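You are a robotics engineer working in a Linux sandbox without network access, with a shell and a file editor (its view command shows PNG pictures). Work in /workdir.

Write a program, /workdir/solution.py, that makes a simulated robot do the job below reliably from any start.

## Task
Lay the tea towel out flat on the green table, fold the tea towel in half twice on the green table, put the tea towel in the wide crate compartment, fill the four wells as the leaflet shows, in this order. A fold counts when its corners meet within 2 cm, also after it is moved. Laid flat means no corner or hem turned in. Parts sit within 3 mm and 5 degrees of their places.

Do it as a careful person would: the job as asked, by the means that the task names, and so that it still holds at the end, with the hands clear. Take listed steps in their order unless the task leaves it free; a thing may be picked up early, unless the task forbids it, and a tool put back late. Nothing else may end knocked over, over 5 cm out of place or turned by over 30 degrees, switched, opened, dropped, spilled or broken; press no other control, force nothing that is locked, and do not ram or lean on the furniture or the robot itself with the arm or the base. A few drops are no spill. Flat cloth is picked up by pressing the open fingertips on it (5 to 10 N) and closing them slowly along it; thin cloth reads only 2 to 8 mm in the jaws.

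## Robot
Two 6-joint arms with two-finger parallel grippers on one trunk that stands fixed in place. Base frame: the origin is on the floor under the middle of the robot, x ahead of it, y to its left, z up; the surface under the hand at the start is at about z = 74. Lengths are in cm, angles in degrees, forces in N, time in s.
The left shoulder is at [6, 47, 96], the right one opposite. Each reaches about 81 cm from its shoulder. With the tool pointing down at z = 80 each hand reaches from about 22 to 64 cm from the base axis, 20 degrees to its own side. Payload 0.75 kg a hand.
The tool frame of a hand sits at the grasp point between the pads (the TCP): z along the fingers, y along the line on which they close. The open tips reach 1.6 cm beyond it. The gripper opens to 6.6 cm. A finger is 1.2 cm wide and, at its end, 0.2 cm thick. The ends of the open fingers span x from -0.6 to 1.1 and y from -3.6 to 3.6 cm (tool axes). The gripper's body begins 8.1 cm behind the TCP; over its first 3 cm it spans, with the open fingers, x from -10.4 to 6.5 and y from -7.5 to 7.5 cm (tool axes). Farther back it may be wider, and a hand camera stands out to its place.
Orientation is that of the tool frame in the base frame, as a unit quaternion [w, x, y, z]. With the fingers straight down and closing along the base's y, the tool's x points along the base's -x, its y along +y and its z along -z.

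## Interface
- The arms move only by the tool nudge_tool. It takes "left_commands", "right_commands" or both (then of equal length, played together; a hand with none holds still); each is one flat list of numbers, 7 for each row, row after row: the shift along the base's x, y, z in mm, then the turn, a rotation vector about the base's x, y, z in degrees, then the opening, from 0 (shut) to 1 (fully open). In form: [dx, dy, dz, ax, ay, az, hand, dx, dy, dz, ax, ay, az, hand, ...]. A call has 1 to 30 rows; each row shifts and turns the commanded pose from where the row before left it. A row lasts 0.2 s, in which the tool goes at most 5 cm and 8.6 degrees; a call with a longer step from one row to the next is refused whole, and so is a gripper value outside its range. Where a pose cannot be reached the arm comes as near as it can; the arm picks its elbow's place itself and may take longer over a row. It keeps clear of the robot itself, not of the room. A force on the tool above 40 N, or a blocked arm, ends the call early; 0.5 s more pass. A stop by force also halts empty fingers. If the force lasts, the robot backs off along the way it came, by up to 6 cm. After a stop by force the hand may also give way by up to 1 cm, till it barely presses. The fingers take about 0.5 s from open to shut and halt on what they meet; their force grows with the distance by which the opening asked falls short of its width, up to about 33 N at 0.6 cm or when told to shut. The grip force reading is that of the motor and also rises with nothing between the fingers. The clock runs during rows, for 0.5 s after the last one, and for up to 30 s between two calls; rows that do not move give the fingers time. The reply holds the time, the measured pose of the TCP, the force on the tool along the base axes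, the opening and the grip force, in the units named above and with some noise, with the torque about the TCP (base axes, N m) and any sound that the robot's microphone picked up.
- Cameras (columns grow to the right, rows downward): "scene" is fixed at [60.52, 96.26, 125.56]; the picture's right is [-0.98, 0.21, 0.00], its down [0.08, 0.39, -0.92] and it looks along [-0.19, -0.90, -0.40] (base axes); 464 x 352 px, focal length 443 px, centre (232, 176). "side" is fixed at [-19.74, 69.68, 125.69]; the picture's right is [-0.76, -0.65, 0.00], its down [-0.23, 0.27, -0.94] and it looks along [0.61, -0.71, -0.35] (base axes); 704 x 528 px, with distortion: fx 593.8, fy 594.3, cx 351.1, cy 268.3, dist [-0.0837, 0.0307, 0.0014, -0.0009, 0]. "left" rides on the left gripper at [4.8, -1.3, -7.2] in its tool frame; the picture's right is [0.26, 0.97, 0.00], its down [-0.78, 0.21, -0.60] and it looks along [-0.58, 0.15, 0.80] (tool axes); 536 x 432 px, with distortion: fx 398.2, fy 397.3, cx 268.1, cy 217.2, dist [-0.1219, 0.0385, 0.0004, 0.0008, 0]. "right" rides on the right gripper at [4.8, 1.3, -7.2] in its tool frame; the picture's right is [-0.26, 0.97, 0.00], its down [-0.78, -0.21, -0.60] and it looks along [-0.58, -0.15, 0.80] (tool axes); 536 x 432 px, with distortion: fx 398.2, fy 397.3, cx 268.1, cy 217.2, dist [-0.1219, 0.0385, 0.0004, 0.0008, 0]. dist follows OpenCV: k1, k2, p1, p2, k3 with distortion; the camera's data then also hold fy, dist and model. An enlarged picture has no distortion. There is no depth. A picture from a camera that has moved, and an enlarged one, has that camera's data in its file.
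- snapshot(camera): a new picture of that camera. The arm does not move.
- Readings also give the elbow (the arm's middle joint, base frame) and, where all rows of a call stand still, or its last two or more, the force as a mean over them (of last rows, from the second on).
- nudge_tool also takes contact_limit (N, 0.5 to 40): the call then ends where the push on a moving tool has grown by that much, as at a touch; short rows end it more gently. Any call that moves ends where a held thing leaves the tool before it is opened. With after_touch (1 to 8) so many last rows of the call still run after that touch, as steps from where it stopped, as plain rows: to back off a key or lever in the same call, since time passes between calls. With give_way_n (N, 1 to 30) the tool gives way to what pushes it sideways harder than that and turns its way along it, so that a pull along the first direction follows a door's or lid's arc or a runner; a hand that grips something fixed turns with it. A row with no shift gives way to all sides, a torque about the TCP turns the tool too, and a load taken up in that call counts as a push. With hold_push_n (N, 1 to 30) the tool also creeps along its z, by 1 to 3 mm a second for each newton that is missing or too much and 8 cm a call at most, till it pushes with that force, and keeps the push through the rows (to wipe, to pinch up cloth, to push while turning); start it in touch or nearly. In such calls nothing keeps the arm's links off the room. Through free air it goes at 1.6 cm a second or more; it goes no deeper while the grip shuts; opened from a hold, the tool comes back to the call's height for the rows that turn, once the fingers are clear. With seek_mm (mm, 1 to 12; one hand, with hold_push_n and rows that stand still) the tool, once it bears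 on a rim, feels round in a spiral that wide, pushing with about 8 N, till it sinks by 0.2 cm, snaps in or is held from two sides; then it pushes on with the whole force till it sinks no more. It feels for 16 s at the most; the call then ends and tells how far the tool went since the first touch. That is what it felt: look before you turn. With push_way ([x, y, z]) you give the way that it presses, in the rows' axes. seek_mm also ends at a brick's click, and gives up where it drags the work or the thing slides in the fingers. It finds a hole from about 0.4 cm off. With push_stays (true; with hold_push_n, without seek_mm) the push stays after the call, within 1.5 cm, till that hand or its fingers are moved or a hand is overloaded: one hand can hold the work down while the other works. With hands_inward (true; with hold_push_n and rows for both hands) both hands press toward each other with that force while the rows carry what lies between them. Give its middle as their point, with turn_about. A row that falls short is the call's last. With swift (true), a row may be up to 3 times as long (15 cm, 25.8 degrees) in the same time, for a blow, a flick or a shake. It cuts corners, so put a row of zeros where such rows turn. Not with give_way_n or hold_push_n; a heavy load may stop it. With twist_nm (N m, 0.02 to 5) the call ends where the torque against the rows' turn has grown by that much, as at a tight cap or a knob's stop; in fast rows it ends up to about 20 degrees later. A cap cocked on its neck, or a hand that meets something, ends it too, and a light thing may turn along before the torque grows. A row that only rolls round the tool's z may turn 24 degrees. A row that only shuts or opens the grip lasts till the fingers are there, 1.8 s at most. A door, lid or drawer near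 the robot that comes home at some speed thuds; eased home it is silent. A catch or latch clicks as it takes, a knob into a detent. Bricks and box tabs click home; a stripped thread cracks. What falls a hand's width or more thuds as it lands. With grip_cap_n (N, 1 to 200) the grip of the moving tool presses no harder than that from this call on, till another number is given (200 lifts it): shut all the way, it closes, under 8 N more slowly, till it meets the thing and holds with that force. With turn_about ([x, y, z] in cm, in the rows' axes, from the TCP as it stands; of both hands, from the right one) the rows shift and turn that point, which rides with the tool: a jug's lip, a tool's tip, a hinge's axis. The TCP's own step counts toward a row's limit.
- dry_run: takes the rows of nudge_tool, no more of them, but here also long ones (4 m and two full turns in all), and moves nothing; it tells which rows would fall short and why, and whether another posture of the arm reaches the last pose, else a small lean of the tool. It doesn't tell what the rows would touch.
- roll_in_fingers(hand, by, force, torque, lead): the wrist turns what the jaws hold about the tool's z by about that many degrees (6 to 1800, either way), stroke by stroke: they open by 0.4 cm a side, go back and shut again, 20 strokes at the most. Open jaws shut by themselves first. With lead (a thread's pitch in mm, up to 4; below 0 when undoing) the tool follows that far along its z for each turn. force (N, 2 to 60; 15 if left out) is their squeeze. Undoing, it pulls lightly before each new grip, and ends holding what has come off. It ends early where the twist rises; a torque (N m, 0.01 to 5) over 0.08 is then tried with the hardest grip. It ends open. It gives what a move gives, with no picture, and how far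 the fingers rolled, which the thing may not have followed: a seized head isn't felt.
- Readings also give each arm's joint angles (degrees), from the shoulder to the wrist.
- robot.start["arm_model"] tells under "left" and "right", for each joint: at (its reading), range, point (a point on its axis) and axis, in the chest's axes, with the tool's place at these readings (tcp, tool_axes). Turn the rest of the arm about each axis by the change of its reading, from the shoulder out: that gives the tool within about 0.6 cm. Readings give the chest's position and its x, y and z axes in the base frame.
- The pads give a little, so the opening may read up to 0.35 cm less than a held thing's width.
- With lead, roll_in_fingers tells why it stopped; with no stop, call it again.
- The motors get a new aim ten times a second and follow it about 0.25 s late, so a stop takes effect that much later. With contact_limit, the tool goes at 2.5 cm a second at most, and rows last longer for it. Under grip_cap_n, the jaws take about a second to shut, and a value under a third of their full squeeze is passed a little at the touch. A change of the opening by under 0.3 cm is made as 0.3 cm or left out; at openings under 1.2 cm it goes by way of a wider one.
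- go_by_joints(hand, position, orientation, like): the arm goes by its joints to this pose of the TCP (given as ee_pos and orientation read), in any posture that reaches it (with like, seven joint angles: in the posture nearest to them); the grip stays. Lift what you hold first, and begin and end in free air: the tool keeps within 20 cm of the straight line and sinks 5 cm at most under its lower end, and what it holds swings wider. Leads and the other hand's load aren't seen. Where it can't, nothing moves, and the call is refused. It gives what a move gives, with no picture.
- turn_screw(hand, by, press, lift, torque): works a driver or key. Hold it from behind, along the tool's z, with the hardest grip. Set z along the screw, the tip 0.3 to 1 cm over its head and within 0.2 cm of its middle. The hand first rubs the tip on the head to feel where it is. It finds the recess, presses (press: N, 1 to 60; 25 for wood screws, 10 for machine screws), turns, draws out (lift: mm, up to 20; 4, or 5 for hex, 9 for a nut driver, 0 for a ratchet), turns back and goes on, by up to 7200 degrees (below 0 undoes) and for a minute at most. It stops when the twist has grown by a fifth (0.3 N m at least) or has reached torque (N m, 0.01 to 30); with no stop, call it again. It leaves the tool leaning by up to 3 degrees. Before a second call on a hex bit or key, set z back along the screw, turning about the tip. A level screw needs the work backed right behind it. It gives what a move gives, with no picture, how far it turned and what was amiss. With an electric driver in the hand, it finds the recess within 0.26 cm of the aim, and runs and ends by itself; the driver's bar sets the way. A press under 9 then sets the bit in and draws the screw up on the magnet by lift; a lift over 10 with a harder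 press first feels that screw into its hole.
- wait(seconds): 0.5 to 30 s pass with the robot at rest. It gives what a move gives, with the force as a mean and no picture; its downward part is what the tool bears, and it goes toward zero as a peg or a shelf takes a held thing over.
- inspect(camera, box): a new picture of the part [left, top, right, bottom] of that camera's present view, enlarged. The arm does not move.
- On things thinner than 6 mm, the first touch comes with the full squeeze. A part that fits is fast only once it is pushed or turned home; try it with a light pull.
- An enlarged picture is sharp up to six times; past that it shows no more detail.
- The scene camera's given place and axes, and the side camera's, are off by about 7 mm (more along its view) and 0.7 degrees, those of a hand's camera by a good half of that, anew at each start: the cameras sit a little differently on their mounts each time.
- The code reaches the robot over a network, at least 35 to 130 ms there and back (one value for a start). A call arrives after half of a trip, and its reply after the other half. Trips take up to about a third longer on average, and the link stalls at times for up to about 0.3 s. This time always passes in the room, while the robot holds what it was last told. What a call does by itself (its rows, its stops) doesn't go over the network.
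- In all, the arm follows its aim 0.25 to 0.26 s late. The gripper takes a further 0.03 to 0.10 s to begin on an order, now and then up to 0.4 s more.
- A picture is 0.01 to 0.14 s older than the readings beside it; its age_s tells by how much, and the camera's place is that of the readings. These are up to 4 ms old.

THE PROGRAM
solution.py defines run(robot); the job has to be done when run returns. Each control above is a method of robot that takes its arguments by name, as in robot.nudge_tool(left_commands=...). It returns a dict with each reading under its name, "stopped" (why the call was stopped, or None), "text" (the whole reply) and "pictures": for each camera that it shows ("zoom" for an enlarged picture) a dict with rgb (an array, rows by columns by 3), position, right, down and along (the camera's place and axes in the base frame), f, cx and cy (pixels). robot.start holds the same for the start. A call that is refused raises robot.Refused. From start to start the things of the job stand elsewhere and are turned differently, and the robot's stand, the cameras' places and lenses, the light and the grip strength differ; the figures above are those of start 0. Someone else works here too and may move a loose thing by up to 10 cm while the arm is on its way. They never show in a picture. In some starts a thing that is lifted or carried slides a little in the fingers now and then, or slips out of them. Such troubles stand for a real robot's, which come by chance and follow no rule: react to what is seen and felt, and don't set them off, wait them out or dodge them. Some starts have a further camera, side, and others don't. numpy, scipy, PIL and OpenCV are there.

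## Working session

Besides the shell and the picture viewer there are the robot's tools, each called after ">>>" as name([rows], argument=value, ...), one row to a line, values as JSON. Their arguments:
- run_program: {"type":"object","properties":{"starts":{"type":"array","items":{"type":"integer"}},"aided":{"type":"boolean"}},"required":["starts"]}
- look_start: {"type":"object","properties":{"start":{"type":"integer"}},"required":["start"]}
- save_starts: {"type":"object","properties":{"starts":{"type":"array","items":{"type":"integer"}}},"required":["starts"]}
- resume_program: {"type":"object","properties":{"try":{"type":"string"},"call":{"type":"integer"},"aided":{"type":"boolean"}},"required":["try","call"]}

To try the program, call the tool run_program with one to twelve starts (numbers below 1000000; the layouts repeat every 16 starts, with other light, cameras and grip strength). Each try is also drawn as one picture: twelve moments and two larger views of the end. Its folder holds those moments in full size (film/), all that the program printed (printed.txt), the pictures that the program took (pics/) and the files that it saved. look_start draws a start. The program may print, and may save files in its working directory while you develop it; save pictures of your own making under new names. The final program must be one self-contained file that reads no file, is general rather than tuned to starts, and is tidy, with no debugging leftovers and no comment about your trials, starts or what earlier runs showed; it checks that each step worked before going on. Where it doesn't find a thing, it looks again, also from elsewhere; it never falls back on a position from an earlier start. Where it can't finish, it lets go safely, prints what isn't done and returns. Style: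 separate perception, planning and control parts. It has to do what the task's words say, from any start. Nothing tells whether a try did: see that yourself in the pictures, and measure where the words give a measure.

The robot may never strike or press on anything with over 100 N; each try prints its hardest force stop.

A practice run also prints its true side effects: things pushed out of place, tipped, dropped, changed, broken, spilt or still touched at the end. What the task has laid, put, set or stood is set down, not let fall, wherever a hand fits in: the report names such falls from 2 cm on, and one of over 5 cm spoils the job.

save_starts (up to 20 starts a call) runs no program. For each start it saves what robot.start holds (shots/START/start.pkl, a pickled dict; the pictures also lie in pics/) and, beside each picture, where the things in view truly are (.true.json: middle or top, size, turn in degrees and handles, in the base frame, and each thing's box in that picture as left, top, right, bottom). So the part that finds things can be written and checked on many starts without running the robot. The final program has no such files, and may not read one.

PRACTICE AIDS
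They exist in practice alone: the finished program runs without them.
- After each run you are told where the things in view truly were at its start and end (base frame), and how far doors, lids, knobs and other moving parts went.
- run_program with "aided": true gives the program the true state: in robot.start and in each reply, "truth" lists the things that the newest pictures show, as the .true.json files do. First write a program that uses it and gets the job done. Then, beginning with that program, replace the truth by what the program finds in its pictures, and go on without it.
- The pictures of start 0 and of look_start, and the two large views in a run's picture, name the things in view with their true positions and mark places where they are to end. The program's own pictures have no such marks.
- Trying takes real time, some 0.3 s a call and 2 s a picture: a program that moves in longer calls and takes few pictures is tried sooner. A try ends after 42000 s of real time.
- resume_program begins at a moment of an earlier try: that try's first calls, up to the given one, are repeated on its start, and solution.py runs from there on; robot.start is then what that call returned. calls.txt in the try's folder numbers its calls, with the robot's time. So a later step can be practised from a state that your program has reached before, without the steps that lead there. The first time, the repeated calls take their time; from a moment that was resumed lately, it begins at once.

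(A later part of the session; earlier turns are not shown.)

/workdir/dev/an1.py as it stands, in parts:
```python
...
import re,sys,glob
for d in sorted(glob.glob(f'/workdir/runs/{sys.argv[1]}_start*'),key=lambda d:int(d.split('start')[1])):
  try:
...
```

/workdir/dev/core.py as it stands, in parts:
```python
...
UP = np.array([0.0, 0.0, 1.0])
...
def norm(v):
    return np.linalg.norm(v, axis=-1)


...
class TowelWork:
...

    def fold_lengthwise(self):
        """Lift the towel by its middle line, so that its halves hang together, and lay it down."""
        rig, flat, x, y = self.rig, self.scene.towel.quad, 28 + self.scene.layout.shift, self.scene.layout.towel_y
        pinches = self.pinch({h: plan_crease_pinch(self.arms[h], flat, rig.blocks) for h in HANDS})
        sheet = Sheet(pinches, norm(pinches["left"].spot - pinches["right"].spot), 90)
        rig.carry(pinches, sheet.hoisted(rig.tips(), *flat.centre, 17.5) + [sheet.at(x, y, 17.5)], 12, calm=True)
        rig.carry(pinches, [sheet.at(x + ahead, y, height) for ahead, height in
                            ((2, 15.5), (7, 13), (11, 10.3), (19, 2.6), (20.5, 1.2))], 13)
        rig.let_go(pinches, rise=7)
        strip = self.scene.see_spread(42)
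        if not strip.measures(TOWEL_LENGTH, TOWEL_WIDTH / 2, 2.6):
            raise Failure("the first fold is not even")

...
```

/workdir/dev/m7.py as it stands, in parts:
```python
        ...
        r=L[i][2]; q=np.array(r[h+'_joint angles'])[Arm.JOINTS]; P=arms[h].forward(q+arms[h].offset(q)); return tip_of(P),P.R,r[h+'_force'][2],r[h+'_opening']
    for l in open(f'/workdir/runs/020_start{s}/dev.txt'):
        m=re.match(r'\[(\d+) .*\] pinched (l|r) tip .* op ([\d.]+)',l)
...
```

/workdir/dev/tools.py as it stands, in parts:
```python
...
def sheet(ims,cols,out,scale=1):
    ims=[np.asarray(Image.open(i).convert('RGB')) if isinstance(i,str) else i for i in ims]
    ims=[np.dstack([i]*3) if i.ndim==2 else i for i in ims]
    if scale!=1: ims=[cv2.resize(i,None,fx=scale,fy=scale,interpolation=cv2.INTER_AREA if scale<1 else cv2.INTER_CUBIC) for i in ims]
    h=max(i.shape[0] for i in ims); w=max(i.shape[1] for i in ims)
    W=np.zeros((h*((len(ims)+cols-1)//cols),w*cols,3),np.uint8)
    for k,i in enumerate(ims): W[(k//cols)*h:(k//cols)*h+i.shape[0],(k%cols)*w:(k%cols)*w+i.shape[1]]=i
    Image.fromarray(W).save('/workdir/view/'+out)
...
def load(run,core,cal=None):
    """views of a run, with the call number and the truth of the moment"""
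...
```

View /workdir/start0/pics/000_scene.png

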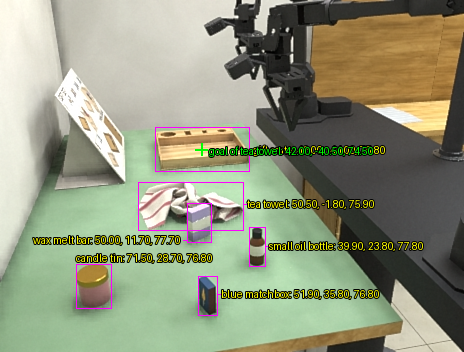

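```bash
cd /workdir/dev; cat > gaps.py <<'E'
"""gaps.py RUN: corner offsets at the end of each towel stage"""
import sys,re,glob,ast,numpy as np
np.set_printoptions(precision=1,suppress=True,linewidth=200)
for d in sorted(glob.glob(f'/workdir/runs/{sys.argv[1]}_start*'),key=lambda d:int(d.split('start')[-1])):
    last=None; out=[]
    for l in open(d+'/dev.txt'):
        m=re.search(r'\] (\S+) open (\S+) top (\S+) (\[\[.*\]\])',l)
        if m: last=(np.array(ast.literal_eval(m.group(4))),m.group(2),m.group(3))
        m=re.search(r'(DONE|TOWEL GIVEN UP in) (flatten|fold_lengthwise|fold_across|pack)',l)
        if m and last:
            C,o,top=last; D=np.linalg.norm(C[:,None]-C,axis=-1); ok='' if m.group(1)=='DONE' else 'X'
            if m.group(2)=='flatten': out.append(f'flat{ok} {o} z{(C[:,2]-74).round(1)}')
            elif m.group(2)=='fold_lengthwise': out.append(f'f1{ok} R{C[0]-C[1]} L{C[3]-C[2]}')
            else: out.append(f'{m.group(2)[-6:]}{ok} {D.max():.1f} '+(' '.join(str(c-C[1]) for c in C[[0,3,2]]) if D.max()<9 else ''))
            if ok: break
    print(d.split('start')[-1],re.sub(r'\[ +','[',re.sub(' +',' ',' | '.join(out))))
E
python3 gaps.py 020; cat x2.py; ls ../runs | cut -d_ -f1 | uniq -c | tail -8
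```

```text
96 flat 0.98 z[0.1 0.2 0.1 1.1] | f1 R[0.1 -1.1 0. ] L[0.2 -1.8 -1.3] | across 3.3 [0.2 -1. -0.1] [2.4 0.2 2. ] [2.3 -1.3 0.2] | packX 38.6 
97 flat 0.99 z[1.8 2. 0.9 0.5] | f1 R[-0.8 -0.3 1.6] L[-1.1 0. 0.3] | across 1.9 [-0.8 -0.2 1.4] [-0.1 0.1 0.9] [0.8 0.3 1.7] | packX 21.5 
98 flat 0.97 z[0.1 0.1 0.1 0.1] | f1 R[0.2 -0.9 0. ] L[0.6 -2.6 0.2] | acrossX 18.8 
100 flat 0.99 z[0.1 0.1 0.5 0.4] | f1 R[0.6 -1.2 -0.1] L[2. -1.7 0. ] | across 4.5 [0.8 -1.3 -0.4] [3.3 1. 2.5] [2.2 -1.6 0.2] | packX 28.4 
101 flat 0.95 z[0.1 0.1 0.2 0.3] | f1 R[0.4 -0.6 0. ] L[1.4 -0.5 0. ] | across 2.4 [0.8 -0.6 0. ] [2.1 0.8 0.7] [0.7 -0.3 0.5] | pack 4.1 [0.4 2.4 -0.1] [-0.9 -0.5 1.8] [-0.6 -1.2 1.7]
102 flatX 0.83 z[1.3 0.8 0.6 1.9]
104 flatX 0.79 z[0.1 0.5 0.2 0.1]
105 flat 0.97 z[0.1 0.1 1.2 0.1] | f1X R[25.7 -1.1 0. ] L[30.9 -1.1 -1. ]
106 flatX 0.86 z[0.1 0.4 1.1 0.7]
107 
109 flat 0.98 z[0.1 0.1 0.1 0.2] | f1 R[-3.4 -1. -0.2] L[-1.4 0.6 0.5] | across 3.2 [-3.2 -0.3 -0.2] [-1.8 0.6 0.7] [-0.4 0.6 0.8] | pack 3.3 [-0.1 -3.3 0. ] [-1. -2.3 0.2] [-1. -0.9 0.6]
110 flat 0.97 z[0.3 0.5 0.1 1.3] | f1 R[0. -0.9 -0.4] L[4.1 -3.6 -0.1] | across 3.9 [0.3 -0.8 0. ] [2.5 -0.6 2.9] [1.7 -1.8 0. ] | packX 31.3 
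def scoop(rig, k, push=7.0, rows=8, looks=(3, 5, 7)):
    h = k.arm.hand; z = TABLE_Z + 0.2
    rig.travel({h: k.pose(k.width, z + 4)}, {h: k.width}, ease=False)
    level = rig.press({h: k.pose(k.width, z)}, push)[h]; rig.look(h); say('level', level)
    widths = [*np.linspace(k.width, 0, rows + 1), 0, 0]
    track = rig.track(h, [k.pose(max(0.4, w), z + level) for w in [k.width] + widths[:-1]], [1] * (rows + 3))
    cuts = [0, *looks, rows + 3]
    for a, b in zip(cuts, cuts[1:]):
        rig.play({h: track[a:b]}, {h: widths[a:b]}, {h: [push]}, grip_cap_n=200); rig.look(h); rep(rig, [h], 'closing')
    rig.move({h: k.pose(0.4, z + 2.5)}, 7, ease=False); rig.look(h); rep(rig, [h], 'pinched'); tw('pinched')
def main(robot):
    rig, scene = restore(robot, '020')
    work = TowelWork(rig, scene); goal = scene.layout.packet
    packet = work.see_packet('right', goal - [0, 3]); arm = rig.arms['right']
    depth, width, sweep, step = 5.6, 6.5, 1, .4
    spot = packet.ends['right'] + packet.leftward * depth
    k = cheapest(pinch_options(arm, spot, -packet.leftward, width, 0, rig.blocks, sweep=sweep, step=step), 'x')
    scoop(rig, k); start = rig.tips()['right'][:2]
    for xy, z in ((start + [0, 2], 8), (start + [0, 8], 20), (start + [0, 6], 26)):
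        rig.carry({'right': k}, [{'right': (at_height(xy, 74.5 + z), 0)}], 12); rep(rig, ['right'], 'up'); tw('up'); rig.look('right')
     12 016
     12 017
     12 018
     12 019
     12 020
      1 021
      1 022
      1 023
```

```bash
cd /workdir/dev; for s in 101 109; do grep -E 'STAGE|DONE fill_well oil' ../runs/020_start$s/dev.txt | cut -c1-60 | tr '\n' ';'; echo; done; python3 - <<'E'
import re,ast,glob,numpy as np
np.set_printoptions(precision=1,suppress=True,linewidth=200)
for s in (96,97,98,100,101,105,109,110):
    for l in open(f'/workdir/runs/020_start{s}/dev.txt'):
        m=re.search(r'\] (\S+) open (\S+) top (\S+) (\[\[.*\]\])',l)
        if m: C=np.array(ast.literal_eval(m.group(4)))
        if 'DONE flatten' in l:
            n=lambda a,b: round(float(np.linalg.norm((C[a]-C[b])[:2])),1)
            print(s,'W',n(0,1),n(2,3),'L',n(1,2),n(0,3),'diag',n(0,2),n(1,3),C[:,:2].ravel()); break
E
cat m1.py m3.py | head -70
```

```text
[30 29s 113r] STAGE clear_table;[70 100s 329r] STAGE flatten;[114 172s 799r] STAGE fold_lengthwise;[136 204s 1074r] STAGE fold_across;[184 281s 1524r] STAGE pack;[245 372s 2053r] STAGE fill_well candle tin;[287 436s 2211r] STAGE fill_well wax melt bar;[328 496s 2357r] STAGE fill_well matchbox;[367 554s 2526r] STAGE fill_well oil bottle;[404 611s 2659r] DONE fill_well oil bottle;
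[30 27s 113r] STAGE clear_table;[114 136s 442r] STAGE flatten;[203 265s 1473r] STAGE fold_lengthwise;[225 296s 1646r] STAGE fold_across;[276 382s 2086r] STAGE pack;[308 434s 2349r] STAGE fill_well candle tin;[358 501s 2546r] STAGE fill_well wax melt bar;[400 571s 2709r] STAGE fill_well matchbox;[472 724s 3178r] STAGE fill_well oil bottle;[521 792s 3345r] DONE fill_well oil bottle;
96 W 30.5 30.6 L 43.8 45.4 diag 54.8 53.4 [ 58.9 -21.7  28.4 -20.3  28.   23.5  58.6  23.7]
97 W 29.6 31.3 L 44.3 45.0 diag 54.4 53.7 [ 28.  -25.2  57.6 -24.3  58.2  20.   26.9  19.8]
98 W 30.7 30.9 L 44.4 42.4 diag 54.7 51.7 [ 58.2 -12.   27.5 -10.7  28.2  33.7  58.9  30.4]
100 W 31.1 30.5 L 43.5 44.7 diag 54.4 53.2 [ 58.4 -19.   27.3 -18.2  26.8  25.3  57.3  25.7]
101 W 30.7 30.2 L 43.5 45.3 diag 54.8 52.9 [ 57.  -12.2  26.4  -9.6  27.4  33.9  57.6  33.1]
105 W 30.1 30.6 L 43.7 45.0 diag 54.4 53.1 [ 58.4 -21.7  28.3 -20.6  27.5  23.1  58.1  23.3]
109 W 30.8 30.8 L 42.9 45.2 diag 53.9 53.6 [ 60.6 -25.5  29.8 -24.7  29.1  18.2  59.9  19.7]
110 W 30.7 31.0 L 43.4 45.1 diag 54.9 52.9 [ 58.1 -26.7  27.5 -24.8  27.   18.6  58.   18.4]
from tools import *
import core,sys,re
from core import *
from p5 import mosaic
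def flat_views(run,s,pat='DONE flatten',k=4):
    arms,V=load(f'{run}_start{s}',core)
    n=[int(l[1:].split()[0]) for l in open(f'/workdir/runs/{run}_start{s}/dev.txt') if re.search(pat,l)]
    return V,n
if __name__=='__main__':
    ims=[]
    for s in (96,97,98,100,101,105,109,110):
        V,n=flat_views('020',s); V=[v for v in V if n[0]-9<v.n<=n[0]]
        c=np.mean([v.truth['tea towel']['centre'] for v in V[-1:]],0)
        im,px=mosaic(V,23,64,c[1]-27,c[1]+27,.11); cv2.putText(im,str(s),(5,20),0,.7,(255,255,0),2); ims.append(im)
    sheet(ims,3,'a.png')
from m1 import *
ims=[]
def crop(v,p,r=6):
    uv=v.project(np.array(p)); k=r*398/norm(np.array(p)-v.camera.p)
    M=np.array([[k/130,0,uv[0]-k],[0,k/130,uv[1]-k]])
    return cv2.warpAffine(v.rgb,M,(260,260),flags=cv2.INTER_CUBIC|cv2.WARP_INVERSE_MAP)
def best(V,p):
    V=[v for v in V if v.inside(v.project(np.array(p)),25) and not v.fingers[tuple(v.project(np.array(p)).astype(int)[::-1])]]
    return min(V,key=lambda v:norm(v.camera.p-p)) if V else None
if __name__=='__main__':
  for s in (96,97,98,100,105,110):
    V,n=flat_views('020',s); V=[v for v in V if n[0]-9<v.n<=n[0]]
    C=V[-1].truth['tea towel']['own_corners']
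    for i,p in enumerate(C):
        v=best(V,p); im=crop(v,p) if v else np.zeros((260,260,3),np.uint8); cv2.putText(im,f'{s} c{i} {p[2]}',(5,20),0,.6,(255,255,0),2); ims.append(im)
  sheet([ims[j*4+i] for i in range(4) for j in range(6)],6,'a.png')
```

```bash
cd /workdir/dev; cat tools.py | head -40; cat p5.py | head -30; head -20 cl8.py; grep -n "pinched\|held\|trailed" ../runs/020_start101/dev.txt | cut -c1-110; ls ../runs/020_start101/pics | wc -l
```

```text
import pickle,json,glob,numpy as np,cv2
from PIL import Image
from scipy.spatial.transform import Rotation as Rot
def truth(s):
    seen={}
    for f in sorted(glob.glob(f'/workdir/shots/{s%16}/pics/*.true.json')):
        for t in json.load(open(f))['things']: seen[t['name']]=t
    return seen
def start(s): return pickle.load(open(f'/workdir/shots/{s}/start.pkl','rb'))
def camR(p): return np.array([p['right'],p['down'],p['along']]).T
def proj(p,X,R=None,c=None):
    R=camR(p) if R is None else R; c=p['position'] if c is None else c
    Y=(np.asarray(X,float)-c)@R; x=Y[...,0]/Y[...,2]; y=Y[...,1]/Y[...,2]
    k1,k2,p1,p2,k3=p.get('dist',[0]*5); r2=x*x+y*y; k=1+k1*r2+k2*r2*r2
    return np.stack([p['f']*(x*k+2*p1*x*y+p2*(r2+2*x*x))+p['cx'],p.get('fy',p['f'])*(y*k+p1*(r2+2*y*y)+2*p2*x*y)+p['cy']],-1)
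def shape(t):
    a,b,h=np.array(t['size'])/2; n=t['name']
    th=np.linspace(0,2*np.pi,48)
    if n=='candle tin': P=[(a*np.cos(u),a*np.sin(u),z) for u in th for z in(-h,h)]
    elif 'bottle' in n: P=[(r*np.cos(u),r*np.sin(u),z) for u in th for r,z in((a,-h),(a,1.0),(1.0,h))]
    else: P=[(x,y,z) for x in(-a,a) for y in(-b,b) for z in(-h,h)]
    return Rot.from_euler('z',t['yaw'],degrees=True).apply(P)+t['centre']
def sheet(ims,cols,out,scale=1):
    ims=[np.asarray(Image.open(i).convert('RGB')) if isinstance(i,str) else i for i in ims]
    ims=[np.dstack([i]*3) if i.ndim==2 else i for i in ims]
    if scale!=1: ims=[cv2.resize(i,None,fx=scale,fy=scale,interpolation=cv2.INTER_AREA if scale<1 else cv2.INTER_CUBIC) for i in ims]
    h=max(i.shape[0] for i in ims); w=max(i.shape[1] for i in ims)
    W=np.zeros((h*((len(ims)+cols-1)//cols),w*cols,3),np.uint8)
    for k,i in enumerate(ims): W[(k//cols)*h:(k//cols)*h+i.shape[0],(k%cols)*w:(k%cols)*w+i.shape[1]]=i
    Image.fromarray(W).save('/workdir/view/'+out)
np.set_printoptions(precision=2,suppress=True,linewidth=220)
def load(run,core,cal=None):
    """views of a run, with the call number and the truth of the moment"""
    import os
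    L=pickle.load(open(f'/workdir/runs/{run}/log.pkl','rb')); st=L[0][2]
    s=int(run.split('start')[1].split('_')[0])
    if 'arm_model' not in st: st=start(s%16)
    arms={h:core.Arm(h,st) for h in core.HANDS}
    f=f'/workdir/runs/{run}/cal.pkl'
    if not os.path.exists(f): f=f'/workdir/runs/005_start{s}/cal.pkl'
from tools import *
import core,time,sys
from core import *
N=('candle tin','wax melt bar','blue matchbox','small oil bottle'); ims=[]; res=.1
def mosaic(V,x0,x1,y0,y1,res=.1):
    X,Y=np.meshgrid(np.arange(x1,x0,-res),np.arange(y1,y0,-res),indexing='ij'); G=np.dstack([X,Y,X*0+74.2]); acc=np.zeros(X.shape+(3,)); W=np.zeros(X.shape)
    for v in V:
        u=v.project(G).astype(np.float32); rm=lambda a:cv2.remap(a.astype(np.float32),u[...,0],u[...,1],cv2.INTER_LINEAR)
        ok=rm(~v.fingers)>.99; d=G-v.camera.p; w=ok*(-d[...,2]/norm(d))**80+1e-30*ok; acc+=rm(v.rgb)*w[...,None]; W+=w
    return (acc/np.maximum(W,1e-40)[...,None]).astype(np.uint8).copy(),lambda p:(int((y1-p[1])/res),int((x1-p[0])/res))
if __name__=='__main__':
  for s in [0,1,2,3,4,5,8,9,12,13,14,15]:
    arms,V=load(f'005_start{s}',core); V=V[:20]; T=truth(s); c=np.array(T['tea towel']['centre']); c0=T['green table']['top']
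    top=TopView(V,(15,-90),(92,62),.3); ne=find_near_edge(top)
    B=[Block((c0[0]-12.95,c0[1]-30),0,CRATE_SIZE/2,77.6)]+[Block(T[n]['centre'],T[n]['yaw'],np.array(T[n]['size'])/2+.5,80) for n in N]
    V=sorted(V,key=lambda v:norm(v.camera.p[:2]-c[:2]))[:4]; t0=time.time()
    t=Towel(V,(ne+.7,-45),(80,c0[1]+58),B); H=sorted(t.hems(),key=lambda h:-h[0]); h=H[0][1]; C=np.array(T['tea towel']['own_corners'])[:,:2]
    print(s,'near %.1f'%(ne-c0[0]+34),'%.1fs'%(time.time()-t0),[('%.1f'%a,b.length) for a,b in H[:3]],h.corners['left'].p-C[2],h.corners['right'].p-C[3],t.unseen())
    im,px=mosaic(V,c[0]-21,c[0]+21,c[1]-24,c[1]+22)
    for p,se,st in zip(t.points,t.seen,t.striped[0]): cv2.circle(im,px(p),1,(0,0,255) if not se else (255,255,0) if st else (0,255,0))
    for k in h.corners.values(): cv2.line(im,px(k.p),px(k.p+k.a*5),(255,0,255),2); cv2.line(im,px(k.p),px(k.p+k.b*3),(0,255,255),2)
    ims.append(im)
  sheet(ims,4,'a.png')
def lay_back(g,G,y,x=63.5):
    at,a=cast(g,G,x,y,-1,'quick',0)
    g.carry(G,[at(32.3,2.6),at(33.5,1.2)],12); offs(g,G,-1,'laid'); g.let_go(G); return look4(g,'lay',(56,33),y)
def centre_fold(g,d,w,s,speed,y=13.):
    def make(h,k):
        C=corners(g); L,R=(C[2]+C[3])/2,(C[0]+C[1])/2
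        # aim by the stiff corners and the hems' mean direction
        c=(C[0]+C[2])/2; u=along(heading(C[2]-C[0])-math.degrees(math.atan2(30.4,45.1)))
        if abs(norm(C-np.roll(C,1,0))-[45,30.3,45,30.3]).max()<.9: u=unit(L-R); c=C.mean(0)
        mid=c+u*SIDE[h]*(22.55-s); out=-across(u)*d; ww=w+.6*k
        opts=list(pinch_options(g.arms[h],mid-out*ww/2,out,ww,g.blocks,wrap(90-heading(u)),sweep=0.))
        p=min(opts,key=lambda o:o[0])[1]; p.want=wrap(90-heading(u)); p.mid=mid; return p
    G=sure(g,make,HANDS); rep(g,G,'arch'); g.robot.say('mids',[k.mid for k in G.values()]); [g.look(h) for h in G]; both(g,'gripped')
    span=norm(G['left'].mid-G['right'].mid); T={h:G[h].want for h in G}; x0=39.5-d*11.5
    at=lambda a,z:pair(np.array([x0+d*a,y]),74+z,90,span,T); mid=(G['left'].mid+G['right'].mid)/2
    g.carry(G,hoist(g,G,mid,74+17.5,span)+[at(0,17.5)],12,calm=True); [g.look(h) for h in G]; both(g,'hungC')
    g.carry(G,[at(2,15.5),at(7,13),at(11,10.3),at(19,2.6),at(20.5,1.2)],speed); rep(g,G,'down'); [g.look(h) for h in G]; both(g,'held1')
    g.let_go(G,rise=7); C=look4(g,'FOLD1',(39,),y); g.robot.say('GAP1',C[2]-C[3],C[1]-C[0]); return C
23:[82 117s 403r] pinched l tip [60.83 17.56 76.7 ] err [-0.1   0.1  -0.13] op 0.17 F [-0.2  1.6 -4.4]
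24:[82 117s 403r] pinched r tip [51.15 -1.5  77.46] err [0.28 0.33 0.6 ] op 0.21 F [ 2.8  1.1 -3.1]
25:[85 117s 410r] pinched open 0.27 top 80.7 [[38.0, 18.8, 74.1], [46.6, 19.0, 74.1], [58.9, 18.7, 78.5], [49.
26:[91 135s 566r] trailed open 0.43 top 95.6 [[58.4, 3.7, 74.1], [34.6, -16.3, 74.1], [30.7, 16.5, 95.6], [36.
28:[98 152s 675r] pinched r tip [ 37.59 -13.58  76.63] err [-0.13  0.32 -0.07] op 0.24 F [-0.5  0.9 -5.1]
29:[100 152s 680r] pinched open 0.4 top 95.7 [[58.3, 2.6, 74.1], [37.5, -14.6, 76.6], [30.6, 16.6, 95.7], [36.
30:[103 161s 765r] held l tip [30.36 31.49 77.19] err [ 0.16  0.11 -0.01] op 0.17 F [1.4 0.  2.9]
31:[103 161s 765r] held r tip [30.02 -7.55 77.32] err [-0.18  0.41  0.12] op 0.24 F [ 5.8  7.6 -3. ]
32:[104 161s 767r] held open 0.92 top 79.0 [[56.9, -12.2, 74.1], [29.9, -8.6, 77.3], [28.7, 30.8, 79.0], [57.5
38:[121 186s 873r] pinched l tip [42.5  30.73 76.65] err [-0.35 -0.12 -0.05] op 0.24 F [ 2.8 -0.9 -5.4]
39:[121 186s 873r] pinched r tip [41.41 -9.6  76.46] err [-0.26 -0.34 -0.24] op 0.24 F [-0.1  0.2 -4.1]
40:[124 186s 879r] pinched open 0.9 top 78.2 [[54.6, -12.3, 74.1], [27.4, -10.8, 74.1], [28.3, 34.8, 74.1], [5
41:[126 193s 981r] held l tip [48.5  31.45 75.41] err [ 0.   -0.32  0.21] op 0.24 F [-8.9  3.1  1.8]
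42:[126 193s 981r] held r tip [48.51 -8.19 75.39] err [0.01 0.17 0.19] op 0.24 F [-12.3 -10.1   2.1]
43:[127 193s 985r] held open 0.49 top 76.9 [[34.9, -10.9, 74.1], [34.4, -10.3, 74.1], [33.9, 35.1, 74.1], [35.
62:[199 312s 1686r] pinched r tip [41.65 -5.36 76.85] err [0.16 0.1  0.07] op 0.38 F [ 1.5  1.6 -4.8]
63:[201 312s 1690r] pinched open 0.23 top 79.7 [[37.9, -9.7, 74.1], [37.5, -9.3, 74.3], [37.2, -9.4, 77.2], [3
64:[201 312s 1690r] held r tip [41.65 -5.36 76.85] err [0.16 0.1  0.07] op 0.38 F [ 1.5  1.6 -4.8]
65:[202 312s 1692r] held open 0.23 top 79.7 [[37.9, -9.7, 74.1], [37.6, -9.3, 74.3], [37.1, -9.4, 77.3], [36.6
69:[214 331s 1779r] pinched r tip [42.21 -4.81 77.03] err [0.11 0.28 0.25] op 0.45 F [ 0.  -0.9 -5. ]
70:[216 331s 1783r] pinched open 0.24 top 80.0 [[38.4, -9.3, 75.8], [38.0, -9.2, 75.5], [36.4, -9.2, 79.0], [3
71:[216 331s 1783r] held r tip [42.21 -4.81 77.03] err [0.11 0.28 0.25] op 0.45 F [ 0.  -0.9 -5. ]
72:[217 331s 1784r] held open 0.24 top 80.0 [[38.4, -9.4, 75.9], [38.0, -9.3, 75.5], [36.4, -9.2, 79.0], [36.4
76:[230 351s 1870r] pinched r tip [42.37 -3.93 76.97] err [-0.17  0.2   0.19] op 0.38 F [10.4  9.8 -2.5]
77:[232 351s 1875r] pinched open 0.24 top 80.2 [[38.8, -8.8, 76.5], [38.1, -8.7, 75.2], [36.4, -9.3, 78.0], [3
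78:[234 362s 2002r] held r tip [ 49.02 -30.97  75.5 ] err [-0.55 -0.26 -0.2 ] op 0.38 F [-2.5 -0.2  2.6]
79:[235 362s 2005r] held open 0.23 top 79.1 [[52.5, -34.9, 75.3], [51.8, -35.6, 74.6], [51.3, -38.0, 78.0], [4
280
```

```bash
cd /workdir/dev; ls ../runs/020_start101/pics | grep png | awk -F_ '$1>=118 && $1<=136' | tr '\n' ' '; python3 - <<'E'
from tools import *
import core
arms,V=load('020_start101',core)
W=[v for v in V if 121<v.n<124]+[v for v in V if 98<v.n<100]+[v for v in V if 127<v.n<136][:1]
print([(v.n,v.arm.hand) for v in W])
sheet([v.rgb for v in W],2,'a.png',1.3)
E
```

```text
120_right.png 121_scene.png 126_scene.png 130_left.png 131_right.png 134_left.png 135_right.png 136_side.png [(122, 'left'), (123, 'right'), (99, 'right'), (131, 'left')]
```

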